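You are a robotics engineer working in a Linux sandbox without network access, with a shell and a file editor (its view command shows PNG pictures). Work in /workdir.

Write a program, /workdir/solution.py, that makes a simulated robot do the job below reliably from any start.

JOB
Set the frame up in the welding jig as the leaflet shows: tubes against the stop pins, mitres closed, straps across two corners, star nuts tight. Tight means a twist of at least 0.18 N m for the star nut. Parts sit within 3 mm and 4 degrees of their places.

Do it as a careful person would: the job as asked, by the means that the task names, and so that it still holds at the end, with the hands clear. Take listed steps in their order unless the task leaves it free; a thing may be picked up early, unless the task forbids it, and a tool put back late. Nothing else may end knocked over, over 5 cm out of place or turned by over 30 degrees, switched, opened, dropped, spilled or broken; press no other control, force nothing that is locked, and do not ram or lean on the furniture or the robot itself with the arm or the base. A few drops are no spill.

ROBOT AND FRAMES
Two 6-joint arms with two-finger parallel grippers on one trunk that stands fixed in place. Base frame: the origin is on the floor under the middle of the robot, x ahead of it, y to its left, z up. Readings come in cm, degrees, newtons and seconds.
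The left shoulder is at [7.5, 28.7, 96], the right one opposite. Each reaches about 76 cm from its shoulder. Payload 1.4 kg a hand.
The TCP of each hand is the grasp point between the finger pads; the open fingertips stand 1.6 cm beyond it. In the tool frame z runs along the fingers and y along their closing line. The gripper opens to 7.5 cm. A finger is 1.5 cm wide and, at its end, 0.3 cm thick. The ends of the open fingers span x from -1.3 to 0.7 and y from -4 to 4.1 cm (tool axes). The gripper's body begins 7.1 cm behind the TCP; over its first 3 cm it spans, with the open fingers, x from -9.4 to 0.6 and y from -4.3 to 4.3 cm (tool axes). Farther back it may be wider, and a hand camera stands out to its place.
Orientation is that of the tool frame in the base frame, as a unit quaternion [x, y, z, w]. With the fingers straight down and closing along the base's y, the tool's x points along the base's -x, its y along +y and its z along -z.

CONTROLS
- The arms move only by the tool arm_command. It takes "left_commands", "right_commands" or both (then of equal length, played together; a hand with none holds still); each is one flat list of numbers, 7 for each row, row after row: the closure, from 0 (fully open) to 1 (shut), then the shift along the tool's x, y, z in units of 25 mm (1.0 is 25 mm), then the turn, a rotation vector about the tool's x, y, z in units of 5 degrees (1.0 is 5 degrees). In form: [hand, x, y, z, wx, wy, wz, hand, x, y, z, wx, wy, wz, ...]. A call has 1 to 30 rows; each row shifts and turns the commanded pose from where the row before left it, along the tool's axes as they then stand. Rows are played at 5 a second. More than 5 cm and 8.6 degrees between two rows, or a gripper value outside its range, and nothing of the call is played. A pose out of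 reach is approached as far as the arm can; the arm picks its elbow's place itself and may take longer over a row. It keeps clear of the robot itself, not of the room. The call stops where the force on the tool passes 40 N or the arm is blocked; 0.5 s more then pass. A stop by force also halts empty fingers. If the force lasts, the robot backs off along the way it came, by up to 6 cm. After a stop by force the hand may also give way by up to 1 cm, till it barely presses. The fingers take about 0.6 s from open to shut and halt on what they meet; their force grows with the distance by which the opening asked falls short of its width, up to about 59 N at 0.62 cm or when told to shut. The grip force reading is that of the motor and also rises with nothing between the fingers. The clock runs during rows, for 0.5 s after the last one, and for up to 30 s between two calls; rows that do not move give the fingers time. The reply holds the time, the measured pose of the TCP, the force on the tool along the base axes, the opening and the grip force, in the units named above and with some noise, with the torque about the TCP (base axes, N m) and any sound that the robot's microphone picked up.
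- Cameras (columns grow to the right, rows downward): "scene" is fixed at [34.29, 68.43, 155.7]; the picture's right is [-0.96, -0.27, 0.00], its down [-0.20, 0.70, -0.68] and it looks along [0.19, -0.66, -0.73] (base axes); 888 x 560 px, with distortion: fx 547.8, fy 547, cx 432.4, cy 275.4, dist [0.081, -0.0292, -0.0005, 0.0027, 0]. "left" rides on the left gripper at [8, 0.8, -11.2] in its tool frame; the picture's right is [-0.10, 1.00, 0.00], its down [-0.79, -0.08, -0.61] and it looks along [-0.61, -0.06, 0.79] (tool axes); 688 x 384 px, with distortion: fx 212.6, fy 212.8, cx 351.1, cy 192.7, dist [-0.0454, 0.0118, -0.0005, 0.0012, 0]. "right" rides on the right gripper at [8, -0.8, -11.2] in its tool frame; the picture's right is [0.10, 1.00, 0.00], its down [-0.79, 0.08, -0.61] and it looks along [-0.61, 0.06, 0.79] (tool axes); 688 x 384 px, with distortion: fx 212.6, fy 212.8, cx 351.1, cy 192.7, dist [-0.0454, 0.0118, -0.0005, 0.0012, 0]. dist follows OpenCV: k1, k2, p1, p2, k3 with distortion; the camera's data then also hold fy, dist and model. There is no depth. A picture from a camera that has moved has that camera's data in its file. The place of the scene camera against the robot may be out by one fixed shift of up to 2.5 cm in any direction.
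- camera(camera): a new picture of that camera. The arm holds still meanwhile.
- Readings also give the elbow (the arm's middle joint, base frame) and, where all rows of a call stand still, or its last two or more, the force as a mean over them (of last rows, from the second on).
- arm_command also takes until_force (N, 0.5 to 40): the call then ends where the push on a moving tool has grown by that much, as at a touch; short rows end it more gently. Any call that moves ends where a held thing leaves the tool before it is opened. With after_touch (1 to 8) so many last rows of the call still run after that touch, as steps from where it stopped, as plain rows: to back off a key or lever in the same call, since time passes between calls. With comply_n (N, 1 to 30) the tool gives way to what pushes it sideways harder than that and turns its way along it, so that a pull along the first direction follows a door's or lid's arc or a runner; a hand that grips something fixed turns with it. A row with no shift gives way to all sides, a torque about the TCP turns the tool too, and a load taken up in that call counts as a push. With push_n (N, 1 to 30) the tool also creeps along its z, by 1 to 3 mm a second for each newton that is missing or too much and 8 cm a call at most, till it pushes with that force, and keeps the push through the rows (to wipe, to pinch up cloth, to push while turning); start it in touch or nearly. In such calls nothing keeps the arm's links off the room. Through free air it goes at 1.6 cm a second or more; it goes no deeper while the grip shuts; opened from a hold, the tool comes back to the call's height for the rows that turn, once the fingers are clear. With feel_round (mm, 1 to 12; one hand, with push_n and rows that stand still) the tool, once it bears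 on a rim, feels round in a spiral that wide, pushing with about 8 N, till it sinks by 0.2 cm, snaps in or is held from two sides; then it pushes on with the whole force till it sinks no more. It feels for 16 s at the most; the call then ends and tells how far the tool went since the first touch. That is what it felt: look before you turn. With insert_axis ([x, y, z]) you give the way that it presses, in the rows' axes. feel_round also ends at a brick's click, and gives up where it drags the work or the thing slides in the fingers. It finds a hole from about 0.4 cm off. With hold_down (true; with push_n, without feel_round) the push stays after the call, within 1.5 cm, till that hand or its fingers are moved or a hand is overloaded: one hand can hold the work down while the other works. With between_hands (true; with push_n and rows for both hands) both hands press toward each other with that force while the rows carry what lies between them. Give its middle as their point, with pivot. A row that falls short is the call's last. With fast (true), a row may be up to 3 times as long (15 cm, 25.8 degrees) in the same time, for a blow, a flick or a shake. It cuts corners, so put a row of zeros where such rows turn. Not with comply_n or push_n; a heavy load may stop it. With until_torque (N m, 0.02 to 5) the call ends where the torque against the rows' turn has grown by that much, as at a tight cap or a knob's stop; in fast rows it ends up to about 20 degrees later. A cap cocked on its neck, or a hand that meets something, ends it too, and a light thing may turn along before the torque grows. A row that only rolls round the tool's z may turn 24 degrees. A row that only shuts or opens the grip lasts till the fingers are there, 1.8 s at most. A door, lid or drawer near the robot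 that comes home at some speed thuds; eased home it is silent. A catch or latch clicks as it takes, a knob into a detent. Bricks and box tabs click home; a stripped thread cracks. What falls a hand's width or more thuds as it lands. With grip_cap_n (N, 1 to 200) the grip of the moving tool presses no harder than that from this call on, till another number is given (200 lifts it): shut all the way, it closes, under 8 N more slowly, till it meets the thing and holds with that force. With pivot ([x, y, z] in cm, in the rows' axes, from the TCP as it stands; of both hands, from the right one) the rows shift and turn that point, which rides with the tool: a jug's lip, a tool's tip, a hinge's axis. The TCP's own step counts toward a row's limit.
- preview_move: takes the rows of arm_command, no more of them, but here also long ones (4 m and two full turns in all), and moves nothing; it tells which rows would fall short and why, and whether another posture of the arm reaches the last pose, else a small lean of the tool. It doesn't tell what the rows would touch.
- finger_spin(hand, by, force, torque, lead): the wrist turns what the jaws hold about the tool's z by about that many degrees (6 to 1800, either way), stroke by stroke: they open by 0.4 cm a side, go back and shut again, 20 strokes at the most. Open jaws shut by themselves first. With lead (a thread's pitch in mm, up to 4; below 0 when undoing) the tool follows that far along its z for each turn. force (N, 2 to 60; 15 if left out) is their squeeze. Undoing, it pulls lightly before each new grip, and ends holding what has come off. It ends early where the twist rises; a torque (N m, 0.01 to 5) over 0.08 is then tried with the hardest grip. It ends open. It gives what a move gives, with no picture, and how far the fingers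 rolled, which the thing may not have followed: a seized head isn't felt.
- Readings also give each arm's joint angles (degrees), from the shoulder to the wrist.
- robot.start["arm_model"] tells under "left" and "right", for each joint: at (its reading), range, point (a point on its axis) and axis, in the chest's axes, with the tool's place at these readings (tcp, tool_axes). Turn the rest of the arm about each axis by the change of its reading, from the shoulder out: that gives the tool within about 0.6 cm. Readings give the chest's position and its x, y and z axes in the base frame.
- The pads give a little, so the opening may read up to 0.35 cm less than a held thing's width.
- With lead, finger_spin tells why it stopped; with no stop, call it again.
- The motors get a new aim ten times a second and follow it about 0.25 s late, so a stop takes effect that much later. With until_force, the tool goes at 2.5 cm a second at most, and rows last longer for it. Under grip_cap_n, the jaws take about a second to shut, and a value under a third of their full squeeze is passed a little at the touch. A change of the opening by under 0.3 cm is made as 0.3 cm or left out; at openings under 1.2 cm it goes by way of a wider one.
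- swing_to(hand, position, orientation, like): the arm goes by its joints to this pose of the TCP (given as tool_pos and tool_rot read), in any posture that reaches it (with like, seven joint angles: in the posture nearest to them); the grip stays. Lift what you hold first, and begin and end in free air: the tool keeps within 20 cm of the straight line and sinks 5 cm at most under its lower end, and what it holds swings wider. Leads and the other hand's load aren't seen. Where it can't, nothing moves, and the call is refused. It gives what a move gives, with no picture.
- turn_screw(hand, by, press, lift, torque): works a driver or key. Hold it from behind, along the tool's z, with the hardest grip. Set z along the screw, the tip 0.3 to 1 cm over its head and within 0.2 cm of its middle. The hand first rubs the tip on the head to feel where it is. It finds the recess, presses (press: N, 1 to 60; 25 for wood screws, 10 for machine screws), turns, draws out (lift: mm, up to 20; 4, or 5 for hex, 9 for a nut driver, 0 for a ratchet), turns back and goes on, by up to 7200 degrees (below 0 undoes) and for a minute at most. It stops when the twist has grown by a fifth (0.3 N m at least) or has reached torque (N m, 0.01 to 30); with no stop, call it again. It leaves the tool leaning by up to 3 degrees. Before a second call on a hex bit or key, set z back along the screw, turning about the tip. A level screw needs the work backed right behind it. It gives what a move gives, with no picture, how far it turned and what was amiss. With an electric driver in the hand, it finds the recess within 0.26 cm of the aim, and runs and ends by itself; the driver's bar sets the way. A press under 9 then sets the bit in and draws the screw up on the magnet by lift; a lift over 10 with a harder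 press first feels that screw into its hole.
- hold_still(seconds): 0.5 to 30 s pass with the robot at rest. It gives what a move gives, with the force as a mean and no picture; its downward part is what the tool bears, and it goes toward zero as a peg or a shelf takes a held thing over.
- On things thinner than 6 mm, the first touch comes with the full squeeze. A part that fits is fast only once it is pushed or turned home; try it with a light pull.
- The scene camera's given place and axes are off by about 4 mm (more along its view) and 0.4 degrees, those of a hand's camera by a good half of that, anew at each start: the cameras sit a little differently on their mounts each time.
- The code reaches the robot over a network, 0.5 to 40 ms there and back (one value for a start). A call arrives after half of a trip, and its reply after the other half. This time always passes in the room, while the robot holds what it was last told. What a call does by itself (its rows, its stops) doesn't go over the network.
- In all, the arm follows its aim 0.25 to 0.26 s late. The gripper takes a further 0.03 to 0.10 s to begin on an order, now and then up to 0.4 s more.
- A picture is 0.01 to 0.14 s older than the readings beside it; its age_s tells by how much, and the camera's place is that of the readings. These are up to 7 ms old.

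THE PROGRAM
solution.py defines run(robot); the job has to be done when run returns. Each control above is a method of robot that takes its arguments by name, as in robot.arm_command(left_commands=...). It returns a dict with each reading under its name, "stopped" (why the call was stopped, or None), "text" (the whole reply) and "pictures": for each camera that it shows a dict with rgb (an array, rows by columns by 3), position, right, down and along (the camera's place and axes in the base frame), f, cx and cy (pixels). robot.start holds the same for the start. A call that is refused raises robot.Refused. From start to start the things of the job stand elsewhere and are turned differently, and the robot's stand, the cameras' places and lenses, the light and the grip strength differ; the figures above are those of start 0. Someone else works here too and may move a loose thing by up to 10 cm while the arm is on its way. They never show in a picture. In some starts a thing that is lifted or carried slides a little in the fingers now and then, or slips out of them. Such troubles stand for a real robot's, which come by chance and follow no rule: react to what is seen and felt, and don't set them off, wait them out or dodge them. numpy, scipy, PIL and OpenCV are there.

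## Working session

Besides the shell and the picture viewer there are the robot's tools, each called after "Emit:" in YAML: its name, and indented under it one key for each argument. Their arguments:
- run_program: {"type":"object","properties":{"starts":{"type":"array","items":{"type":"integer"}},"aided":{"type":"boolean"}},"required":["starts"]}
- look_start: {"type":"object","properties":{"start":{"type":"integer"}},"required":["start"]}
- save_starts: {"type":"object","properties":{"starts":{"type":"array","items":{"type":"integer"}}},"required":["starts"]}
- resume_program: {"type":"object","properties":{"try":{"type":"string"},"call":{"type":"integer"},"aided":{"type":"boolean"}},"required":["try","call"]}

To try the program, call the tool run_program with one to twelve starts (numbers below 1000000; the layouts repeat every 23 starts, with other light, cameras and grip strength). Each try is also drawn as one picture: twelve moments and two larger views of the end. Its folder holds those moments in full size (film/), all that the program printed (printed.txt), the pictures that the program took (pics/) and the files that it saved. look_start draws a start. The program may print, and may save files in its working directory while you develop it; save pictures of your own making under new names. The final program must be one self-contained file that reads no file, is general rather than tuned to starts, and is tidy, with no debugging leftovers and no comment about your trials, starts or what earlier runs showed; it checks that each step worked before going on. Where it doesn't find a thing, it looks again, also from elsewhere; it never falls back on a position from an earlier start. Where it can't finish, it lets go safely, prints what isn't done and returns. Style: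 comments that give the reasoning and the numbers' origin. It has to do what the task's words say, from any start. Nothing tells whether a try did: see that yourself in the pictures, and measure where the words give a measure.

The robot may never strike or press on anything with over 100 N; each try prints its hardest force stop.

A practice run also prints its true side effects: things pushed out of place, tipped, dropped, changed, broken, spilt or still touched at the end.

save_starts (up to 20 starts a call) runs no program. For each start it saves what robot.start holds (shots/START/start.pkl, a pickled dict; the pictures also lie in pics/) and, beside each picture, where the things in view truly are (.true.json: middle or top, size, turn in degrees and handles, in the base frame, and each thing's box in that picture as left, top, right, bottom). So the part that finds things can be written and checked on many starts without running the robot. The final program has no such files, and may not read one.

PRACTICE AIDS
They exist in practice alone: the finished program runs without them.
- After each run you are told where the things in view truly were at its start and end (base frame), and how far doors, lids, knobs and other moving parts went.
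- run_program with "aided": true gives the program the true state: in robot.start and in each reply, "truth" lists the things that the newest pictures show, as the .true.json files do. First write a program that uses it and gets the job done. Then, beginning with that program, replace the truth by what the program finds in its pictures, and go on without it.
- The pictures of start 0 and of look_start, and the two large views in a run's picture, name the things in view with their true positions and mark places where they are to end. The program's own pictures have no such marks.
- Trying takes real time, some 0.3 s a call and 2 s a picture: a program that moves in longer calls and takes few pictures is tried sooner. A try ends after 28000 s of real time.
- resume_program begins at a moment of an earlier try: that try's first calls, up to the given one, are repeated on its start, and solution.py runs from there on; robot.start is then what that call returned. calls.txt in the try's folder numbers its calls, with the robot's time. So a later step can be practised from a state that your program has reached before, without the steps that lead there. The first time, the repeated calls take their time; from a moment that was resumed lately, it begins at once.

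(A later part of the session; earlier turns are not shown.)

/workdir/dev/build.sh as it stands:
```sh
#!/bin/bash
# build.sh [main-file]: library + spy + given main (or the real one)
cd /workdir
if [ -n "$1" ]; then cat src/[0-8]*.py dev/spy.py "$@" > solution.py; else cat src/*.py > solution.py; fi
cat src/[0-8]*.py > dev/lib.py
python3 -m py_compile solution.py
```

```bash
cd /workdir && cat src/15_hand.py src/20_view.py
```

```text
# ---------------------------------------------------------------- the hand's shape

FULL_OPENING, FINGERTIP = 7.5, 1.6
# A finger as the hand's camera shows it, from tip to root, in the tool's frame: the height
# z, where its back edge lies in x, and its thickness.  Its front edge stays at x = 0.6.
FINGER = np.array([(1.6, -0.44, 0.30), (0, -1.83, 0.52), (-2, -3.08, 1.09), (-4, -6.0, 1.97),
                   (-5.3, -9.3, 2.45), (-6.6, -9.3, 2.75)])
FINGER_FRONT = 0.6


def box(*spans):
    return np.array(np.meshgrid(*spans)).reshape(3, -1).T


def hand_solids(opening):
    """The corners of the convex pieces that the fingers and the gripper's body consist of."""
    sections = [box((back, FINGER_FRONT), (opening / 2, opening / 2 + thick), z) for z, back, thick in FINGER]
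    pieces = [np.vstack(sections[:3]), np.vstack(sections[2:])]
    return pieces + [piece * (1, -1, 1) for piece in pieces] + [box((-9.4, 0.7), (-4.6, 4.6), (-6.6, -20))]


def finger_points(opening):
    """Points over both fingers, the tips first, so close that no stud passes between them."""
    points = []
    for z in np.r_[FINGERTIP:-3:-0.4, -3.5:-7:-0.8]:
        back, thick = (np.interp(-z, -FINGER[:, 0], FINGER[:, k]) for k in (1, 2))
        across = np.linspace(back, FINGER_FRONT, int((FINGER_FRONT - back) / 1.1) + 2)
        points.append(box(across, np.outer((1, -1), (opening / 2, opening / 2 + thick)).ravel(), z))
    return np.vstack(points)


# The gripper's body, and the camera, which sits at (8, -11.2) and looks 37.6 degrees toward
# the fingers.  Their lowest edges were felt out on the bench with the hand leaning both ways.
BODY_POINTS = np.vstack([box(np.linspace(-10.2, 1.2, 11), np.linspace(-5, 5, 9), -6.3),
                         box((-10.2, 1.2), np.linspace(-5, 5, 9), (-8, -10)),
                         box(np.linspace(-1.8, 1.8, 4), np.linspace(-2.6, 2.6, 5), (-2.2, -0.9, 0.4, 1.6))
                         @ turn(1, 37.6) + (8, 0, -11.2)])


def hand_points(opening):
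    return np.vstack([finger_points(opening), BODY_POINTS])


def finger_outline(opening):
    """The fingers' edges that the camera sees against the room: (points, outward, along)."""
    z, back, thick = FINGER[::-1].T
    front_z, back_z = np.linspace(1.1, -5, 22), np.linspace(1.3, -2, 14)
    front = np.c_[np.full(22, FINGER_FRONT), opening / 2 + np.interp(front_z, z, thick), front_z]
    rear = np.c_[np.interp(back_z, z, back), np.full(14, opening / 2), back_z]
    edges = np.array([np.r_[front, rear], np.repeat([(0, 1, 0), (0, -1, 0)], (22, 14), 0),
                      unit(np.r_[np.gradient(front, axis=0), np.gradient(rear, axis=0)])])
    return np.concatenate([edges, edges * (1, -1, 1)], 1)
# ---------------------------------------------------------------- pictures

class View:
    """A picture with its lens and its camera's pose T (axes: right, down, along)."""

    def __init__(self, picture):
        self.K = np.array([[picture["f"], 0, picture["cx"]], [0, picture["fy"], picture["cy"]], [0, 0, 1]])
        self.dist = np.array(picture["dist"], float)
        axes = np.array([picture["right"], picture["down"], picture["along"]]).T
        self.T = pose(Rotation.from_matrix(axes).as_matrix(), picture["position"])
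        self.rgb = cv2.GaussianBlur(picture["rgb"].astype(np.float32), (0, 0), 0.7)
        self.grey = self.rgb.mean(-1)
        self.free = np.ones(self.grey.shape, np.float32)     # 0 where the hand itself shows

    def project(self, points, T=None):
        T = self.T if T is None else T
        c = (points - T[:3, 3]) @ T[:3, :3]
        depth = np.maximum(c[..., 2], 1e-3)
        # The lens formula folds back far outside the picture, so such points are held off.
        x, y = np.clip(c[..., 0] / depth, -2.5, 2.5), np.clip(c[..., 1] / depth, -2.5, 2.5)
        k1, k2, p1, p2, k3 = self.dist
        r = x * x + y * y
        gain = 1 + r * (k1 + r * (k2 + r * k3))
        u = x * gain + 2 * p1 * x * y + p2 * (r + 2 * x * x)
        v = y * gain + 2 * p2 * x * y + p1 * (r + 2 * y * y)
        return np.stack([self.K[0, 0] * u + self.K[0, 2], self.K[1, 1] * v + self.K[1, 2]], -1)

    def rays(self, pixels):
        n = cv2.undistortPointsIter(np.array(pixels, float).reshape(-1, 1, 2), self.K, self.dist,
                                    None, None, (cv2.TERM_CRITERIA_COUNT, 20, 0)).reshape(-1, 2)
        return unit(np.c_[n, np.ones(len(n))] @ self.T[:3, :3].T)

    def ground(self, pixels, z):
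        """Where the pixels' rays meet the level z."""
        d = self.rays(pixels)
        return self.T[:3, 3] + d * ((z - self.T[2, 3]) / np.minimum(d[:, 2], -1e-3))[:, None]

    @staticmethod
    def sample(image, pixels):
        """The image between its pixels; 0 outside."""
        if not pixels.size:
            return np.zeros(pixels.shape[:-1] + image.shape[2:])
        uv = pixels.astype(np.float32).reshape(-1, pixels.shape[-2], 2)
        out = cv2.remap(image, uv[..., 0], uv[..., 1], cv2.INTER_LINEAR)
        return out.reshape(pixels.shape[:-1] + image.shape[2:])

    def paint(self, image, solids, T, margin):
        """Blanks an image where convex solids show, and so many pixels round them."""
        for corners in solids:
            outline = cv2.convexHull(np.rint(self.project(corners, T)).astype(np.int32))
            cv2.fillConvexPoly(image, outline, 0)
            cv2.polylines(image, [outline], True, 0, 2 * margin)

    def sees(self, points):
        return self.sample(self.free, self.project(points)) > 0.99

    def doubt_at(self, point):
        """The covariance with which the error of the camera's pose displaces a point."""
        lever = np.c_[np.eye(3), np.cross(np.eye(3), point - self.T[:3, 3]).T * DEG]
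        return lever @ self.doubt @ lever.T + 0.02 ** 2 * np.eye(3)


def grid(middle, reach, z, step):
    """A field of points at the level z, for looking at a picture as if from above."""
    x, y = np.meshgrid(*(m + np.arange(-r, r + 1e-6, step) for m, r in zip(middle, np.broadcast_to(reach, 2))),
                       indexing="ij")
    return np.stack([x, y, np.full_like(x, z)], -1)


def find_edges(view, image, points, outward, along, reach, T=None, darker=False):
    """Seeks, across each piece of outline, the steepest rise of the image toward the outside.

    In a colour image a change either way counts, but only a fall where darker is true.
    Returns the pixels found, the outline's normals in the picture and the rise per pixel.
    """
    uv = view.project(points, T)
    tangent = unit(view.project(points + 0.01 * along, T) - uv)
    normal = tangent[:, ::-1] * (1, -1)
    normal *= np.sign(((view.project(points + 0.01 * outward, T) - uv) * normal).sum(1))[:, None]
    steps = np.arange(-reach - 1.5, reach + 1.51, 0.5)
    line = uv[:, None] + steps[:, None] * normal[:, None]
    profile = sum(view.sample(image, line + side * tangent[:, None]) for side in (-0.7, 0, 0.7)) / 3
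    rise = 2 * ndimage.gaussian_filter1d(profile, 1.2, axis=1, order=1, mode="nearest")
    if rise.ndim == 3:
        rise = norm(rise) * ((rise.sum(-1) < 0) | ~np.reshape(darker, (-1, 1)))
    clear = ndimage.minimum_filter1d(view.sample(view.free, line), 7, axis=1, mode="nearest") > 0.99
    peak = (rise[:, 1:-1] > rise[:, :-2]) & (rise[:, 1:-1] >= rise[:, 2:]) & clear[:, 1:-1]
    merit = peak * rise[:, 1:-1] * np.exp(-0.5 * (steps[1:-1] / reach) ** 2)
    i, k = np.arange(len(uv)), merit.argmax(1) + 1
    a, b, c = rise[i, k - 1], rise[i, k], rise[i, k + 1]
    offset = steps[k] + 0.25 * np.clip((a - c) / np.minimum(a - 2 * b + c, -1e-9), -2, 2)
    return uv + offset[:, None] * normal, normal, np.where(merit.max(1) > 0, b, 0)


def robust_step(misses, jacobian, weights, prior, drift, scale):
    """Least squares that discounts misses beyond scale pixels.

    prior is the information on the unknowns beforehand, drift how far they have left their
    prior mean.  Returns the step, the information that the misses add and their weights.
    """
    step = np.zeros(jacobian.shape[1])
    for _ in range(6):
        w = weights / (1 + ((misses + jacobian @ step) / scale) ** 2) ** 1.5
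        info = (jacobian * w[:, None]).T @ jacobian
        step = -np.linalg.solve(info + prior, jacobian.T @ (w * misses) + prior @ drift)
    return step, info, w


# ---------------------------------------------------------------- seeing the plate

def dark_spots(view, middle, reach, z):
    """Places at the level z that are darker than a ring round them, as the holes are."""
    points = grid(middle, reach, z, 0.2)
    uv = view.project(points)
    shade = cv2.GaussianBlur(np.log(view.sample(view.grey, uv) + 6), (0, 0), 1.7)
    ring = np.stack([np.roll(shade, tuple(d), (0, 1)) for d in np.rint(circle(8)[:, :2] * 7).astype(int)])
    depth = (np.sort(ring, 0)[1] - shade) * (ndimage.minimum_filter(view.sample(view.free, uv), 9) > 0.99)
    peaks = (depth == ndimage.maximum_filter(depth, 11)) & (depth > 0.2)
    return points[peaks], uv[peaks]


def lay_grid(spots, yaws, scales, reach):
    """The best ways to lay the plate's holes on the spots: (score, yaw, scale, middle)."""
    low = spots[:, :2].min(0) - 40
    field = np.ones(np.ceil((spots[:, :2].max(0) + 40 - low) / 0.2).astype(int), np.uint8)
    field[tuple(np.rint((spots[:, :2] - low) / 0.2).astype(int).T)] = 0
    field = np.exp(-(cv2.distanceTransform(field, cv2.DIST_L2, 5) * 0.2 / 0.9) ** 2)
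    ways = []
    for yaw in yaws:
        for scale in scales:
            holes = (HOLES @ turn(2, yaw).T)[:, :2] * scale
            middles = (spots[:, None, :2] - holes).reshape(-1, 2)
            middles = middles[norm(middles) < reach]
            if len(middles):
                cells = np.rint((middles[:, None] + holes - low) / 0.2).astype(int)
                score = field[cells[..., 0], cells[..., 1]].sum(1)
                ways.append((score.max(), yaw, scale, middles[score.argmax()]))
    return sorted(ways, key=lambda way: -way[0])


def fit_spots(view, T, pixels, holes, prior):
    """Moves the camera pose T so that the holes fall on the pixels where they were seen."""
    start = T
    for scale in (12, 4, 2):
        misses, J = slopes(lambda s: (view.project(holes, nudged(T, s)) - pixels).ravel(), 6)
        T = nudged(T, robust_step(misses, J, np.ones(len(misses)), prior, gap(start, T), scale)[0])
    return T


def fit_rims(view, T, holes, expected, prior):
    """Fits the camera pose T to the holes' rims: (pose, information, holes that agree)."""
    outward = np.tile(circle(16), (len(holes), 1))
    centres = np.repeat(holes, 16, 0)
    # Blur makes dark holes look smaller, so their radius is a seventh unknown.
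    prior7, widen = np.diag(np.full(7, 1 / 0.04 ** 2)), 0.0
    prior7[:6, :6] = prior
    for reach in (3, 2, 1.5):
        rims = centres + (HOLE_RADIUS + widen) * outward
        found, normal, rise = find_edges(view, view.grey, rims, outward, np.cross(UP, outward), reach, T)
        misses, J = slopes(lambda s: ((view.project(rims + s[6] * outward, nudged(T, s[:6])) - found)
                                      * normal).sum(1), 7)
        step, info, w = robust_step(misses, J, np.clip(rise / 3 - 0.5, 0, 1), prior7,
                                    np.r_[gap(expected, T), widen], reach / 2.5)
        T, widen = nudged(T, step[:6]), widen + step[6]
    info = info[:6, :6] - np.outer(info[:6, 6], info[6, :6]) / (info[6, 6] + prior7[6, 6])
    return T, info, w.reshape(-1, 16).mean(1) > 0.4


def yellow_edge(view, T):
    """How much yellower the plate's near edge is than its far edge, with the camera at T."""
    def yellowness(x):
        points = np.c_[np.full(15, x), np.linspace(-12, 12, 15), np.full(15, PLATE_TOP)]
        rgb = view.sample(view.rgb, view.project(points, T)) + 6
        return np.percentile(np.log(rgb[:, 1] / rgb[:, 2]), 70)
    return yellowness(0.3 - PLATE_HALF[0]) - yellowness(PLATE_HALF[0] - 0.6)


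def search_plate(view):
    """The camera's pose over the plate, wherever on the bench that stands, or None.

    The view's own pose is the one that the robot reads, in the base frame.
    """
    z = TABLE_HEIGHT + PLATE_TOP
    spots, pixels = dark_spots(view, np.mean(BENCH, 0), np.ptp(BENCH, axis=0) / 2 + 5, z)
    if len(spots) < 12:
        return None
    # Readings that are 6 degrees out stretch the view from above by up to a tenth.
    loose = np.diag(1 / np.array([4.0, 4, 4, 6, 6, 6]) ** 2)
    best, most = None, 14           # a grid laid one step beside the true one explains fewer
    for _, yaw, scale, middle in lay_grid(spots, np.arange(-90, 90, 3), (0.9, 0.95, 1, 1.05, 1.1), 200)[:6]:
        for half_turn in (0, 180):
            plate = flat(*middle, z - PLATE_TOP, yaw + half_turn)
            apart = norm(apply(plate, HOLES * (scale, scale, 1))[:, None] - spots)
            near = apart.min(1) < 1.3
            T = fit_spots(view, inverse(plate) @ view.T, pixels[apart.argmin(1)[near]], HOLES[near], loose)
            T, _, agree = fit_rims(view, T, HOLES, T, loose)
            if agree.sum() > most and yellow_edge(view, T) > 0.3:
                best, most = T, agree.sum()
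    return best


def sight_plate(view, holes, spread):
    """Corrects view.T, whose covariance is spread, by the holes; returns the information won."""
    holes = holes[view.sees(holes)]
    # Holes that are seen flatter than 14 degrees are slits of two pixels or so.
    holes = holes[unit(view.T[:3, 3] - holes)[:, 2] > 0.25]
    if len(holes) < 3:
        return None
    prior, T = inverse(spread), view.T
    spots, pixels = dark_spots(view, (0, 0), 17, PLATE_TOP)
    ways = lay_grid(spots, (-3, -1.5, 0, 1.5, 3), (1,), 2.3) if len(spots) else []   # under half a pitch
    if ways and ways[0][0] > 2.5:
        apart = norm(apply(flat(*ways[0][3], 0, ways[0][1]), holes)[:, None] - spots)
        near = apart.min(1) < 1.0
        if near.sum() >= 3:
            T = fit_spots(view, T, pixels[apart.argmin(1)[near]], holes[near], prior / 4)
    T, _, agree = fit_rims(view, T, holes, view.T, prior)
    if agree.sum() < 3:
        return None
    view.T, info, agree = fit_rims(view, T, holes[agree], view.T, prior)
    view.holes = int(agree.sum())
    return info
```

```bash
cd /workdir && cat src/50_bench.py
```

```text
# ---------------------------------------------------------------- keeping track of the bench

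CLEARANCE = 2.0      # what hand and load keep over things on their way; the arm strays 1 cm at most


class Bench:
    """Both arms, and what they have seen on the bench."""

    def __init__(self, robot):
        self.arms = [Arm(robot, side) for side in ("left", "right")]
        self.parts = []                     # the loose things that rest somewhere, as last seen
        self.likely = []                    # where else they may be, as (kind, pose, prior)
        self.dropped = set()                # the kinds of which one may have fallen
        self.backdrop = np.zeros(grid((0, 0), Relief.REACH, 0, Relief.STEP).shape[:2], np.float32)
        self.base = pose()                  # the robot's base frame in the jig's
        self.busy = None                    # the arm that is over the bench
        self.chance = np.random.default_rng(0)

    def others(self, part=None):
        return JIG + [other for other in self.parts if other is not part]

    def forget(self, part):
        self.parts.remove(part)
        self.likely.append((part.kind, part.T, RESTING))

    def relief(self, without=None):
        """The bench as it is now.  Its outer 3 cm count as sunken, so that nothing is put there."""
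        outside = abs(apply(inverse(self.base), grid((0, 0), Relief.REACH, 0, Relief.STEP))[..., :2] - BENCH.mean(0))
        sunken = (outside > np.ptp(BENCH, axis=0) / 2 - 3).any(-1) & (self.backdrop == 0)
        return Relief(self.others(without), self.backdrop - np.float32(0.05) * sunken)

    def spots(self, step, z=0.0, inset=0.0):
        """A field of points over the bench."""
        points = grid(BENCH.mean(0), np.ptp(BENCH, axis=0) / 2 - inset, TABLE_HEIGHT + z, step)
        return apply(self.base, points.reshape(-1, 3))

    # ---- getting about

    @staticmethod
    def waiting(arm):
        """Drawn in, raised and swivelled 45 degrees away from the other arm."""
        return np.array([45.0 * arm.sign, 5, 92, 75, 0, 0])

    def park(self):
        if self.busy:
            self.travel(self.busy, self.waiting(self.busy))
            self.busy = None

    @staticmethod
    def headroom(arm, q, relief):
        """How far hand and load are over all within 2 cm of them, at any array of readings q.

        An empty hand may be searching, so it reckons with things as tall as the studs anywhere.
        """
        points = hand_points(max(arm.opening, arm.asked))[::3]
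        if arm.load:
            points = np.vstack([points, apply(arm.load.T, arm.load.kind.points)])
        points = apply(arm.tool(q), points)
        return (points[..., 2] - np.maximum(relief.under(points)[..., -1], 0 if arm.load else STUD_TOP)).min(-1)

    @staticmethod
    def raised(way, rises):
        """Readings with the hand so much higher, by shoulder and elbow; past 9 cm it also draws back."""
        back = 0.7 * np.maximum(rises - 9, 0)[:, None] * turn(2, way[:, 0])[..., 0]
        goals, joints = forward(way)[:, :3, 3] + rises[:, None] * UP - back, np.eye(6)[1:3]
        for _ in range(4):
            miss, J = slopes(lambda s: forward(way + s @ joints)[:, :3, 3] - goals, 2)
            across = J.swapaxes(1, 2)
            steps = np.linalg.solve(across @ J + 1e-3 * np.eye(2), across @ miss[..., None])[..., 0]
            way = np.clip(way - steps @ joints, JOINT_LOW + 1, JOINT_HIGH - 1)
        return way

    def travel(self, arm, q, opening=None):
        """Takes the hand to the readings q, no higher than need be, so that a load has not far to fall."""
        if not joint_room(q) > 0.2:
            raise Trouble(f"the {arm.side} arm cannot reach there")
        if self.busy is not arm:
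            self.park()
            self.busy = arm
        # Stations lie about 2 cm apart (a degree moves the camera or a tube's end by 0.2 cm);
        # the way climbs and sinks by 1 cm at most from one to the next.
        step = gap(forward(arm.q), forward(q))
        count = int((norm(step[:3]) + 0.2 * norm(step[3:])) / 2) + 2
        way, relief = np.linspace(arm.q, q, count), self.relief()
        needs = rises = np.zeros(count)
        apart = abs(np.arange(count) - np.arange(count)[:, None])
        for _ in range(20):
            stations = self.raised(way, rises)
            lack = np.clip(CLEARANCE - self.headroom(arm, stations, relief), 0, 2)
            if lack.max() < 0.1:
                break
            needs = np.where(lack > 0, rises + lack, needs)
            rises = (needs - np.maximum(apart - 1, 0)).max(1)
        arm.sweep(*stations, q, opening=opening)

    # ---- looking

    def look(self, arm):
        """A picture, with its pose and the arm's model corrected by the holes that it shows."""
        view = arm.picture()
        things = self.others()[1:] + ([Part(arm.load.kind, arm.tool() @ arm.load.T)] if arm.load else [])
        rims = (HOLES[:, None] + HOLE_RADIUS * circle(6)).reshape(-1, 3)
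        arm.learn(view, HOLES[in_sight(view, rims, things).reshape(-1, 6).mean(1) > 0.8])
        if arm.wood is None:
            arm.wood = wood_hue(view)
        view.tints = tint_maps(view, arm.wood)
        return view

    def look_at(self, arm, points, had, enough):
        """Takes the picture that adds most to the detail in which the points have been seen.

        had holds that detail and is brought up to date; beyond enough nothing counts as a gain.
        """
        count = 2500
        yaw, lean, roll, distance = self.chance.uniform((-40, 0, -110, 8), (40, 50, 110, 32), (count, 4)).T
        aims = points[self.chance.integers(len(points), size=count)] + self.chance.normal(0, 3, (count, 3)) * (1, 1, 0)
        outward = heading((aims - arm.base[:3, 3]).T)
        R = pointing(outward + roll, lean, outward + yaw)
        T = pose(R, aims - R[..., 2] * distance[:, None])
        T = T[(arm.play(T) > 4) & (T[:, 2, 3] < 32)]
        T = T[self.headroom(arm, arm.joints(T), self.relief()) > CLEARANCE]
        if not len(T):
            return None

        def shown(cameras, points):
            seen = arm.field.sample(arm.field.free, arm.field.project(apply(inverse(cameras), points), pose()))
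            return seen * detail(cameras[:, None, :3, 3], points)

        cameras = T @ arm.lens()
        gain = np.maximum(np.minimum(shown(cameras, points), enough) - had, 0).sum(1)
        gain *= 1 + np.minimum(shown(cameras, HOLES).sum(1) / 50, 1)       # holes in sight fix the pose
        self.travel(arm, arm.joints(T[gain.argmax()]), FULL_OPENING)
        view = self.look(arm)
        np.maximum(had, shown(view.T[None], points)[0], out=had)
        return view

    def find_jig(self, arm):
        """Looks along the bench till the plate is found, then at its holes from several sides."""
        for x, y in ((46, 12), (46, 27), (46, -3), (56, 12), (38, 12), (46, 42), (46, -18)):
            outward = heading((x, y) - arm.mount[:2, 3])
            R = pointing(outward, np.arange(0, 60, 3), outward)
            T = pose(R, (x, y, TABLE_HEIGHT) - R @ (0, 0, 28))
            q = arm.joints(T[(joint_room(arm.joints(T)) > 4).argmax()])
            self.park() if self.busy is not arm else None
            self.busy = arm
            arm.sweep(q)
            if arm.anchor(arm.picture()):
                return [self.look(arm)] + [self.look_at(arm, HOLES, had, 9) for had in [np.zeros(len(HOLES))] * 2]
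        raise Trouble("the jig's plate was not found")

    def find_leaflet(self, views):
        """Takes all that is broad and not wooden behind the plate for the leaflet, which leans back 20 degrees."""
        points = grid((0, 0), Relief.REACH, 0, Relief.STEP)
        pale = from_above(views, "grey", points, []) * (points[..., 0] > PLATE_HALF[0] + 5) * (abs(points[..., 1]) < 35)
        broad = ndimage.maximum_filter(ndimage.uniform_filter(pale, 27) > 0.65, 21)
        self.backdrop = np.minimum(np.maximum.accumulate(broad).cumsum(0) * Relief.STEP * 2.7, 27).astype(np.float32)

    def missing(self):
        return [kind for kind in (HOLDER, LONG, SHORT, STRAP, NUT, PIN)
                for _ in range(kind.count - sum(part.kind is kind for part in self.parts))]

    def pick_out(self, views, middle, reach, caution=0.0):
        """Adds the missing things that the views show."""
        for kind in dict.fromkeys(self.missing()):
            while kind in self.missing():
                others = self.others()
                guesses = (pin_guesses(views, others, middle, reach) if kind is PIN else
                           flat_guesses(views, kind, others, middle, reach, kind in self.dropped))
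                # The leaflet's foot and its drawings look much like parts.
                guesses = [guess for guess in guesses if not self.backdrop[tuple(Relief.cells(guess[0][:3, 3]))]]
                part = seek(views, kind, others, guesses + [guess[1:] for guess in self.likely if guess[0] is kind], caution)
                if part is None:
                    break
                print("   found", kind.name, part.place, part.T[:3, 2], round(part.fit, 2))  #DBG
                self.parts.append(part)

    def review(self, views):
        """Measures anew the things that the views show well, and forgets those that are gone."""
        for part in list(self.parts):
            sharp = [view for view in finest(views, part.place) if detail(view.T[:3, 3], part.place) > 5]
            seen = sharp and fit_part(sharp, part, self.others(part))
            if seen and seen.seen > len(part.kind.prisms[0].outline):
                print("   review", part.kind.name, part.place, gap(part.T, seen.T), round(seen.fit, 2), seen.seen)  #DBG
                if seen.fit > STILL_THERE:
                    part.T = seen.T
                else:
                    self.forget(part)

    def look_over(self, points, count, enough):
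        """So many pictures of the points, each point by the arm whose shoulder is nearer."""
        nearer = np.argmin([norm(points - arm.base[:3, 3]) for arm in self.arms], 0)
        views = []
        for arm in sorted(self.arms, key=lambda arm: arm is not self.busy):
            own = points[nearer == self.arms.index(arm)]
            had = np.zeros(len(own))
            views += [self.look_at(arm, own, had, enough) for _ in range(round(count * len(own) / len(points)))]
        return [view for view in views if view]

    def search(self, place):
        """Looks round a place, then farther and farther, till nothing is missing."""
        spots, views = self.spots(2, 1.5, 2), []
        for reach, count, caution in ((13, 3, 0.15), (13, 3, 0.1), (26, 6, 0.05), (130, 14, 0)):
            near = spots[norm(spots[:, :2] - place[:2]) < reach]
            if len(near):
                views += self.look_over(near, count, 7)
                self.review(views)
                if reach > 13:          # what does not lie flat near by may have been knocked anywhere
                    self.dropped |= set(self.missing())
                self.pick_out(views, (near.max(0) + near.min(0))[:2] / 2, np.ptp(near, axis=0)[:2] / 2 + 12, caution)
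                if not self.missing():
                    return

    def survey(self):
        """Finds the jig with both arms, and all that lies on the bench."""
        views = []
        for arm in self.arms:
            arm.swing(self.waiting(arm))
        for arm in self.arms:
            views += self.find_jig(arm)
            self.find_leaflet(views)
            self.base = arm.base @ inverse(arm.mount)
            points = self.spots(3, 1.5, 2)
            points = points[(arm.sign * points[:, 1] > 10) & (abs(points[:, 1]) < 52)]
            had = np.zeros(len(points))
            views += [self.look_at(arm, points, had, 5) for _ in range(5)]
        # One arm's readings give the base's heading to 4 degrees; the line between both mounts is better.
        seen = np.array([arm.base[:3, 3] + arm.errors[MOUNT][:3] for arm in self.arms])
        given = np.array([arm.mount[:3, 3] for arm in self.arms])
        R = turn(2, heading(seen[0] - seen[1]) - heading(given[0] - given[1]))
        self.base = pose(R, (*(seen.mean(0) - R @ given.mean(0))[:2], -TABLE_HEIGHT))
        self.find_leaflet(views)
        self.pick_out(views, (5, 0), (27, 58))
        if self.missing():
            self.pick_out(views + self.look_over(self.spots(3, 1.5, 2), 12, 7), (5, 0), (27, 58))
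```

```bash
cd /workdir && cat src/60_hands.py; cat dev/h.py dev/j.py dev/inj.py
```

```text
# ---------------------------------------------------------------- taking and putting

# Where to try for a hole next: the aim itself a few times, as each try lands about 1 mm
# off at random, then rings round it.
PECKS = np.vstack([np.zeros((3, 3)), 0.12 * circle(6), np.zeros((1, 3)), 0.24 * circle(8)])
# The aim leads a sliding part by so much at most, which presses with some 2 N.
PUSH = np.array([0.7, 0.7, 0.5, 0, 0, 2.0])


def from_under_plate(part):
    """The plate stands on feet.  This shift takes what is lower than its top 6 mm clear of its edge."""
    points = apply(part.T, part.kind.points)
    if points[:, 2].min() < PLATE_TOP - 1 and not in_plate(part.T):
        points = points[points[:, 2] < PLATE_TOP - 1]
        for shift in np.linspace(0, 4, 21)[:, None, None] * circle(8):
            clear = (abs(points + shift[:, None])[..., :2] - PLATE_HALF).max(-1).min(-1)
            if clear.max() > 0.6:
                return shift[clear.argmax()]
    return np.zeros(3)


def in_plate(T):
    """Whether a pin with this pose stands in one of the plate's holes."""
    return T[2, 2] > 0.9 and over_plate(T[:3, 3])


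def dropped_onto(T, goal):
    """The pose that a flat thing takes when it is let go at T over its goal."""
    return flat(*T[:2, 3], goal[2, 3], heading(T[:3, 0]))


def offset(part, goal):
    """How far the worst corner of a part is from its place at the goal; a round part may be turned."""
    if part.kind in (PIN, NUT):
        return norm(apply(part.T, (0 * UP, UP)) - apply(goal, (0 * UP, UP))).max()
    corners = part.kind.prisms[0].corners
    return norm(apply(part.T, corners) - apply(goal @ GRIPS[part.kind].alike, corners)).max(-1).min()


class Hands(Bench):
    """Takes parts up and puts them down."""

    def sight(self, arm, part):
        """Looks at a part that the hand hovers over; returns it as the hand has to go for it."""
        view = self.look(arm)
        seen = fit_part([view], part, self.others(part))
        print("   sight", part.kind.name, gap(part.T, seen.T), round(seen.apparent[2, 3] - seen.T[2, 3], 2), round(seen.share, 2), round(seen.worst, 2), seen.seen)  #DBG
        if seen.fit < STILL_THERE:
            self.forget(part)
            raise Trouble(f"the {part.kind.name} is not where it should be")
        part.T = seen.T
        return Part(part.kind, seen.apparent)

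    def check_hold(self, arm):
        if abs(arm.opening - arm.load.width) > 0.45:
            raise Trouble(f"the fingers stand {arm.opening} cm apart, which does not fit a {arm.load.kind.name}")

    def inspect(self, arm):
        """Measures how the load sits in the fingers."""
        view, load = self.look(arm), arm.load
        self.check_hold(arm)
        view.doubt, axes = np.zeros((6, 6)), view.tool[:3, :3]
        # One picture tells little of depth and tilt, so these stay near how it was gripped.  Only
        # a flat thing shows well enough how it has sagged about the closing line.
        gripped = Part(load.kind, view.tool @ load.gripped)
        prior = freedom((0.1, 0.03, load.depth_doubt), (0.4, 0.6 if load.kind in (PIN, NUT) else 2, 0.4), axes,
                        apply(view.tool, PAD) - gripped.place)
        seen = fit_part([view], gripped, [], prior, (4, 2.5, 2) if load.kind in (PIN, NUT) else (7, 4, 2.5, 2))
        print("   inspect", gap(load.gripped, inverse(view.tool) @ seen.T), round(seen.share, 2), round(seen.worst, 2), seen.seen, arm.opening)  #DBG
        load.T = inverse(view.tool) @ seen.T

    def grasp(self, arm, part, seen, grip, like):
        """Comes down on a part that has just been sighted and shuts the fingers on it."""
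        grips = GRIPS[part.kind]
        T = grips.tools(seen)[0][grip, like]
        arm.settle(shifted(T, HOVER * UP), 0.2)
        arm.glide(T, 5)
        arm.settle(T, 0.15, tries=3)
        print("   at grip", gap(T, arm.tool()))  #DBG
        if arm.tool()[2, 3] - T[2, 3] > 0.5:
            raise Trouble(f"the fingers do not get down beside the {part.kind.name}")
        if abs(T[2, 1]) > 0.2:          # tilted fingers go deepest if the lower one slides on the ground
            arm.glide(shifted(T, -0.5 * UP), 3, free=False)
        arm.grip(0)
        print("   gripped", gap(T, arm.tool()), arm.opening, arm.reply[arm.side + "_gripper_force"])  #DBG
        self.forget(part)
        held = inverse(arm.tool()) @ seen.T
        if grips.rolls[grip]:           # it rolls about the top edge that the upper finger has caught
            held = shifted(held @ pose(turn(0, np.degrees(np.arctan(held[1, 2] / held[1, 1])))), abs(T[2, 1]) * UP)
        held[1, 3] -= apply(held, grips.middle[grip] * UP)[1]
        load = arm.load = Part(part.kind, held)
        load.gripped, load.width, load.lifted = held, grips.width[grip], False
        load.depth_doubt = 0.25 if abs(T[2, 1]) > 0.1 else 0.07
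        self.check_hold(arm)

    def lift(self, arm):
        T = arm.tool()
        away = from_under_plate(Part(arm.load.kind, T @ arm.load.T))
        if away.any():
            T = shifted(T, away + 0.15 * UP)
            arm.glide(T, 3)
            arm.settle(T, 0.2, tries=3)
        T = shifted(T, HOVER * UP)
        arm.glide(T, 5, free=False)
        print("   lifted", gap(T, arm.tool()))  #DBG
        if T[2, 3] - arm.tool()[2, 3] > 1.8:
            raise Trouble(f"the {arm.load.kind.name} is caught")
        arm.load.lifted = True
        self.inspect(arm)

    def bring(self, arm, goal, aside=0):
        """Carries the load to just over a goal."""
        self.travel(arm, arm.joints(arm.holding(goal, HOVER * UP + aside)))
        self.inspect(arm)

    def enter(self, arm, goal, depth):
        """Joins a pin and its hole, or a hole and its stud, which meet depth over the goal.

        A push of 9 mm beyond the touch is only 3 N, yet its friction keeps the soft arm from
        sliding sideways.  So it lifts again and tries beside.
        """
        mouth = apply(arm.load.T, arm.load.kind.bottom * UP)
        for tried, aside in enumerate(PECKS):
            arm.settle(arm.holding(goal, (depth + 0.35) * UP + aside), 0.07, mouth)
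            state(arm, goal, "above")  #DBG
            arm.glide(arm.holding(goal, (depth - 0.9) * UP + aside), 4, free=False)
            state(arm, goal, "peck")  #DBG
            if arm.over(goal) < depth - 0.4:
                # Should it stick on the way down, it drops the rest by itself when it is let go.
                arm.glide(arm.holding(goal, -0.3 * UP), 4, free=False)
                state(arm, goal, "seat")  #DBG
                arm.load.lifted = False
                return
            arm.glide(arm.holding(goal, (depth + 0.6) * UP + aside), 4, free=False)
            if tried % 3 == 1:
                self.inspect(arm)
        raise Trouble(f"the {arm.load.kind.name} does not go in")

    def lower(self, arm, goal, aside=0):
        """Brings the load down past its neighbours till it rests."""
        arm.settle(arm.holding(goal, aside + 2.6 * UP), 0.12)
        arm.glide(arm.holding(goal, aside + 0.4 * UP), 4)
        state(arm, goal, "low")  #DBG
        for beyond in (0.3, 0.9):
            arm.glide(arm.holding(goal, aside - beyond * UP), 4, free=False)
            state(arm, goal, "seat")  #DBG
            if arm.over(goal) < 0.2:
                break
        if arm.over(goal) > 0.7:        # the lowest thing that it could have met is 1 cm high
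            raise Trouble(f"the {arm.load.kind.name} does not come to rest where it should")
        arm.load.lifted = False

    def slide_home(self, arm, goal):
        """Slides the resting load onto the goal, by what the camera shows of it and of the holes.

        Friction holds it back against the soft arm, so the aim moves on while a miss remains.
        """
        ahead, kind = np.zeros(6), arm.load.kind
        for looks in range(5):
            view = self.look(arm)
            held = view.tool @ arm.load.T
            # Pushed against its neighbours, it may have risen; otherwise the plate tells its height best.
            likely = held if arm.over(goal) > 0.15 else dropped_onto(held, goal)
            seen = fit_part([view], Part(kind, likely), self.others(), freedom((0.12, 0.12, 0.07), (0.3, 0.3, 0.7)))
            print("   slide", gap(goal, held), gap(goal, seen.T), round(seen.fit, 2), seen.seen, ahead)  #DBG
            arm.load.T = inverse(view.tool) @ nudged(held, gap(likely, seen.T) * (1, 1, 0, 0, 0, 1))
            for pushes in range(4):
                held = arm.tool() @ arm.load.T
                if offset(Part(kind, dropped_onto(held, goal)), goal) < 0.1 + 0.02 * looks and arm.over(goal) < 0.3:
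                    if not pushes:
                        return
                    break
                if pushes or looks:
                    ahead = np.clip(ahead + 0.7 * gap(held, goal), -PUSH, PUSH * (1, 1, 0, 1, 1, 1))
                arm.glide(arm.holding(nudged(goal, ahead), -0.1 * UP), 3, free=False)

    def let_go(self, arm, opening):
        """Takes the spring out of the arm, opens the fingers and rises."""
        arm.load = None
        arm.follow([arm.q], free=False)
        arm.grip(opening)
        T = arm.tool()
        if abs(T[2, 1]) > 0.7:          # the lower finger is under the part
            arm.glide(shifted(T, -2.5 * T[:3, 2]), 4)
        self.rise(arm)

    def rise(self, arm):
        """Straight up by the hover's height, or as much of it as the joints allow."""
        ways = shifted(np.array([arm.tool()] * 8), np.linspace(0, HOVER, 8)[:, None] * UP)
        arm.glide(ways[np.cumprod(joint_room(arm.joints(ways[1:])) > 0.5).sum()], 5)

    def release(self, arm, goal, opening):
        """Lets go of the load at its goal and measures where it lies."""
        held = arm.tool() @ arm.load.T
        part = Part(arm.load.kind, pose(goal[:3, :3], (*held[:2, 3], goal[2, 3])))
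        self.let_go(arm, opening)
        self.parts.append(part)
        self.sight(arm, part)

    def topple(self, arm, T, level, opening):
        """Sets the load down on its edge with the tool turned as at T, and looks how it has fallen."""
        goal = T @ arm.load.T
        goal[2, 3] += level + 0.1 - apply(goal, arm.load.kind.points)[:, 2].min()
        self.bring(arm, goal)
        self.lower(arm, goal)
        self.dropped.add(arm.load.kind)
        self.let_go(arm, opening)
        self.search(goal[:3, 3])

    def shove(self, part):
        """Pushes a part that no grip gets at toward the open, with the shut fingertips."""
        points, hand = apply(part.T, part.kind.points), hand_points(0)
        before, after, pushes = self.relief(), self.relief(part), []
        for _ in range(3000):
            arm, point = self.arms[self.chance.integers(2)], points[self.chance.integers(len(points))]
            way, roll, lean, yaw, length = self.chance.uniform((0, -115, 0, -40, 1.5), (360, 115, 60, 40, 5))
            way, outward = turn(2, way), heading(point - arm.base[:3, 3])
            ahead, aside, _ = ((points - point) @ way).T
            R, met = pointing(outward + roll, lean, outward + yaw), abs(aside) < 0.6
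            start = point + (ahead[met].min() - 1.3) * way[:, 0] + (points[met, 2].min() + 0.7 - point[2]) * UP
            shifts = np.linspace(0, length, 4)[:, None] * way[:, 0]
            tools = pose(R, start + shifts * (1 + 1.1 / length) - FINGERTIP * R[:, 2])
            if (arm.play(tools).min() > 2 and before.room(apply(tools[0], hand)) > 0.1
                    and after.room(apply(tools, hand)).min() >= 0):
                heights = after.under(points + shifts[:, None])
                cramped = (heights > points[:, 2, None] + 0.3).mean((1, 2)) + (heights[..., 0] < 0).mean(1)
                # The robot is toward -x; a push through the middle turns the part least.
                pushes.append((cramped[1:].mean() + 0.02 * shifts[-1, 0] + 0.01 * abs(aside.mean()), arm, tools))
        if not pushes:
            raise Trouble(f"no finger gets at the {part.kind.name}")
        _, arm, tools = min(pushes, key=lambda push: push[0])
        self.travel(arm, arm.joints(shifted(tools[0], HOVER * UP)), 0)
        self.look(arm)
        arm.settle(shifted(tools[0], HOVER * UP), 0.2)
        self.forget(part)
        self.dropped.add(part.kind)
        for T in (tools[0], tools[-1], tools[-2]):
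            arm.glide(T, 3, free=False)
        self.rise(arm)
        self.search(tools[-1, :3, 3])

    def lay_down(self, arm):
        """Puts a load that cannot go where it should on the nearest free spot of the bench."""
        load, relief = arm.load, self.relief()
        self.rise(arm)
        R = (arm.tool() @ load.T)[:3, :3]
        # It keeps the side down that is nearest to being so; a pin stands on its shank or lies.
        down = unit(R[2] * (1, 1, 0)) if load.kind is PIN and R[2, 2] < 0.7 else UP
        R = Rotation.align_vectors([UP], [R @ down])[0].as_matrix() @ R
        turns = pose(turn(2, np.arange(0, 360, 20)) @ R, -(load.kind.points @ R.T)[:, 2].min() * UP)
        goals = (pose(p=self.spots(3, 0, 7))[:, None] @ turns).reshape(-1, 4, 4)
        tools, opening = goals @ inverse(load.T), arm.opening + 1.2
        good = np.flatnonzero(np.minimum(arm.play(tools), arm.play(shifted(tools, HOVER * UP))) > 5)
        for k in good[np.argsort(norm(tools[good] - arm.tool())[:, :3].sum(1))]:
            hand = apply(shifted(tools[k], 0.5 * UP), hand_points(opening))
            if relief.bears(apply(goals[k], load.kind.points), 0) and relief.room(hand) > 0.5:
                self.bring(arm, goals[k])
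                self.lower(arm, goals[k])
                return self.release(arm, goals[k], opening)
        raise Trouble(f"there is no spot to put the {load.kind.name} down")

    def empty_hand(self):
        """Puts down what the working hand holds, and takes the hand out of what it was doing."""
        arm = self.busy
        if arm:
            load = arm.load
            if load and load.lifted and arm.grip(0) > 0.5:
                return self.lay_down(arm)
            if load:
                self.dropped.add(load.kind)
            self.let_go(arm, min(max(arm.opening, arm.asked, load.width if load else 0) + 0.8, FULL_OPENING))
PIN_GOALS=[flat(x,y,PLATE_TOP+1.2) for x,y in ((2.5,12.5),(-2.5,12.5),(-7.5,7.5),(-7.5,-7.5))]
def state(a,goal,tag):
    r=a.reply; P=a.tool()@a.load.T; tip=apply(P,(0,0,a.load.kind.bottom))-apply(goal,(0,0,a.load.kind.bottom))
    print(f'   [{a.robot.n}]',tag,'tip',tip,'rot',gap(goal,P)[3:],'F',np.array(r[a.side+'_contact_force']),'M',np.array(r[a.side+'_ft_torque']),'open',a.opening,r['stopped'] or '')
def describe(b,leg):
    a,arm,g,c=leg; G=a.grips.taking[0][g]; out=f"{'LR'[arm]} {a.part.kind.name} p{np.degrees(np.arctan2(-G[2,0],-G[2,2])):.0f} t{np.degrees(np.arcsin(G[2,1])):.0f}"
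    for s in (a,c):
        k=s.cost[arm,g].argmin(); T=s.tools[g,k]; out+=f" {s.part.place} lean{np.degrees(np.arccos(-T[2,2])):.0f} j{b.arms[arm].play(T):.0f} r{s.room[g,k]:.1f}"
    return out
def truth(a,name):
    print('   truth',[(t['centre'],t['yaw'],t['tilt']) for t in a.robot.truth if name in t['name'] and 'holder' not in t['name']])

def quick(b,sides):
    global CHAT
    CHAT=False; views=[]
    for a in b.arms: a.swing(b.waiting(a))
    for a in b.arms: views+=b.find_jig(a)
    for a in b.arms:
        if a.side in sides:
            pts=b.spots(3,1.5,2); pts=pts[(a.sign*pts[:,1]>10)&(abs(pts[:,1])<52)]; had=np.zeros(len(pts))
            views+=[b.look_at(a,pts,had,5) for _ in range(3)]
    b.find_leaflet(views); b.pick_out(views,(5,0),(27,58))
def best_leg(b,kind,goals,done=()):
    best=(np.inf,)
    for p in b.parts:
        if p.kind is kind and p not in done:
            rel=b.relief(p); c,legs=plan_legs(b.arms,p,goals,lambda:resting_places(kind,rel,b.spots(6,0,5)),rel)
            if c<best[0]: best=(c,legs)
    print('LEG',round(best[0],2),len(best[1]),describe(b,best[1][0])); return best[1]
def raw(a,rows,**opt):
    t=a.reply['clock']; r=a.note(a.robot.arm_command(**{a.side+'_commands':list(map(float,np.ravel(rows)))},**opt)); a.aim=None
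    print('   raw',opt.keys(),round(r['clock']-t,1),'s:',' / '.join(l for l in r['text'].split('\n') if not l.startswith(('left_','right_','clock','chest','truth')))[:400])
    return r
CHAT=False
def plate_in_base(b):
    p=(b.arms[0].mount@inverse(nudged(b.arms[0].base,b.arms[0].errors[MOUNT])))[:3,3]
    return np.array([41+5*round((p[0]-41)/5),0.5+5*round((p[1]-0.5)/5),74])
_TN={'stop pin':'red stop pin','long tube':'long mitred tube','short tube':'short mitred tube','strap':'corner strap','star nut':'star nut','pin holder':'stop pin holder'}
def true_of(b,p,tr):
    c=[t for t in tr if t['name']==_TN[p.kind.name]]
    if not c: return ''
    o=plate_in_base(b); t=min(c,key=lambda t:norm(t['centre']-o-p.place)); mid=apply(p.T,(0,0,-1.0 if p.kind is PIN else 0))
    return f"true-belief {t['centre']-o-mid} tilt {t['tilt']} vs {np.degrees(np.arccos(np.clip(p.T[2,2],-1,1))):.0f}"+(f" yaw {wrap(t['yaw']-heading(p.T[:3,0]),180):.1f}" if p.kind not in(PIN,NUT) else '')
def wrapm(cls,name,before=None,after=None):
    f=getattr(cls,name)
    def g(self,*a,**k):
        if before: before(self,*a,**k)
        r=f(self,*a,**k)
        if after: after(self,*a,**k)
        return r
    setattr(cls,name,g)
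def clock(b): return f"[{b.arms[0].robot.n} {b.arms[0].robot.clock:.0f}s cpu{time.process_time():.0f}]"
wrapm(Job,'carry',lambda b,leg,place:print('LEG',clock(b),describe(b,leg),place and place.name))
wrapm(Job,'advance',snap)
wrapm(Job,'recover',lambda b:(print('RECOVER',clock(b)),snap(b)))
wrapm(Job,'tighten',lambda b,p:print('TIGHTEN',clock(b)))
wrapm(Job,'pick_out',None,lambda b,*a:print('   picked out; missing',[k.name for k in b.missing()],clock(b)))
wrapm(Job,'survey',None,lambda b:print('   parts',[(p.kind.name[:6],p.place.round(0).tolist(),round(float(p.fit),2)) for p in b.parts]))
wrapm(Job,'inspect',None,lambda b,a:a.robot.truth and print('      ',true_of(b,Part(a.load.kind,a.tool()@a.load.T),a.robot.truth)))
def finish(b):
    say('END',clock(b),'troubles',b.troubles,'undone',len(b.left_undone()),b.left_undone()[:2])
PATIENCE=7
def run(robot):
    b=Job(Spy(robot))
    try: b.work(); finish(b)
    finally: dump()
import resource
def finish(b):
    say('END',clock(b),'troubles',b.troubles,'undone',len(b.left_undone()),b.left_undone()[:2],resource.getrusage(0).ru_maxrss//1000,'MB')
wrapm(Job,'shove',lambda b,p:say('SHOVE',clock(b),p.kind.name,p.place.round(0),p.T[2,:3].round(1)))
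wrapm(Job,'topple',lambda b,*a:say('TOPPLE',clock(b)))
_po=Job.pick_out
def _po2(b,views,*a):
    old=list(b.parts); _po(b,views,*a); tr=[t for e in LOG[-len(views):] for t in e['truth']]
    if len(old)>3:
        for p in b.parts:
            if p not in old: print('   FOUND',p.kind.name,p.place,p.T[2,:3],round(p.fit,2),true_of(b,p,tr))
        for k in set(b.missing()): print('   MISSING',k.name,{(*(np.array(t['centre'])-plate_in_base(b)).round(0).tolist(),t['tilt']) for t in tr if t['name']==_TN[k.name]})
Job.pick_out=_po2
_rng=np.random.default_rng(int(time.time()*1e3)%2**31); _P={PIN:.2,LONG:.3,SHORT:.35,STRAP:.45,NUT:.5}; _count={}
_send=Arm.send; _travel=Bench.travel
def _inj_travel(b,arm,q,opening=None):
    L=arm.load; arm.slip=bool(L and L.lifted and _count.get(L.kind,0)<2 and _rng.random()<_P[L.kind] and b.troubles<PATIENCE-4 and b.attempt)
    try: _travel(b,arm,q,opening)
    finally: arm.slip=False
def _inj_send(a,aims,openings=None,**k):
    if getattr(a,'slip',False):
        a.slip=False; n=int(_rng.integers(2,max(min(len(aims)-5,14),3))); _count[a.load.kind]=_count.get(a.load.kind,0)+1
        _send(a,aims[:n+2],[0]*n+[a.load.width+1.5]*2); a.aim=None
        raise Stopped(f'INJ {a.load.kind.name} row {n}/{len(aims)} z{(a.tool()@a.load.T)[2,3]:.0f}')
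    return _send(a,aims,openings,**k)
Arm.send=_inj_send; Bench.travel=_inj_travel; PATIENCE=18
```

```bash
cd /workdir && dev/build.sh dev/h.py dev/j.py && free -m && ls runs | tail -3 && du -sh runs && df -h /workdir | tail -1
```

```text
               total        used        free      shared  buff/cache   available
Mem:            3984         306        3136          13         773        3677
Swap:              0           0           0
038_start55
038_start56
038_start57
5.1G	runs
/dev/vda        252G  6.7G   75G   9% /
```

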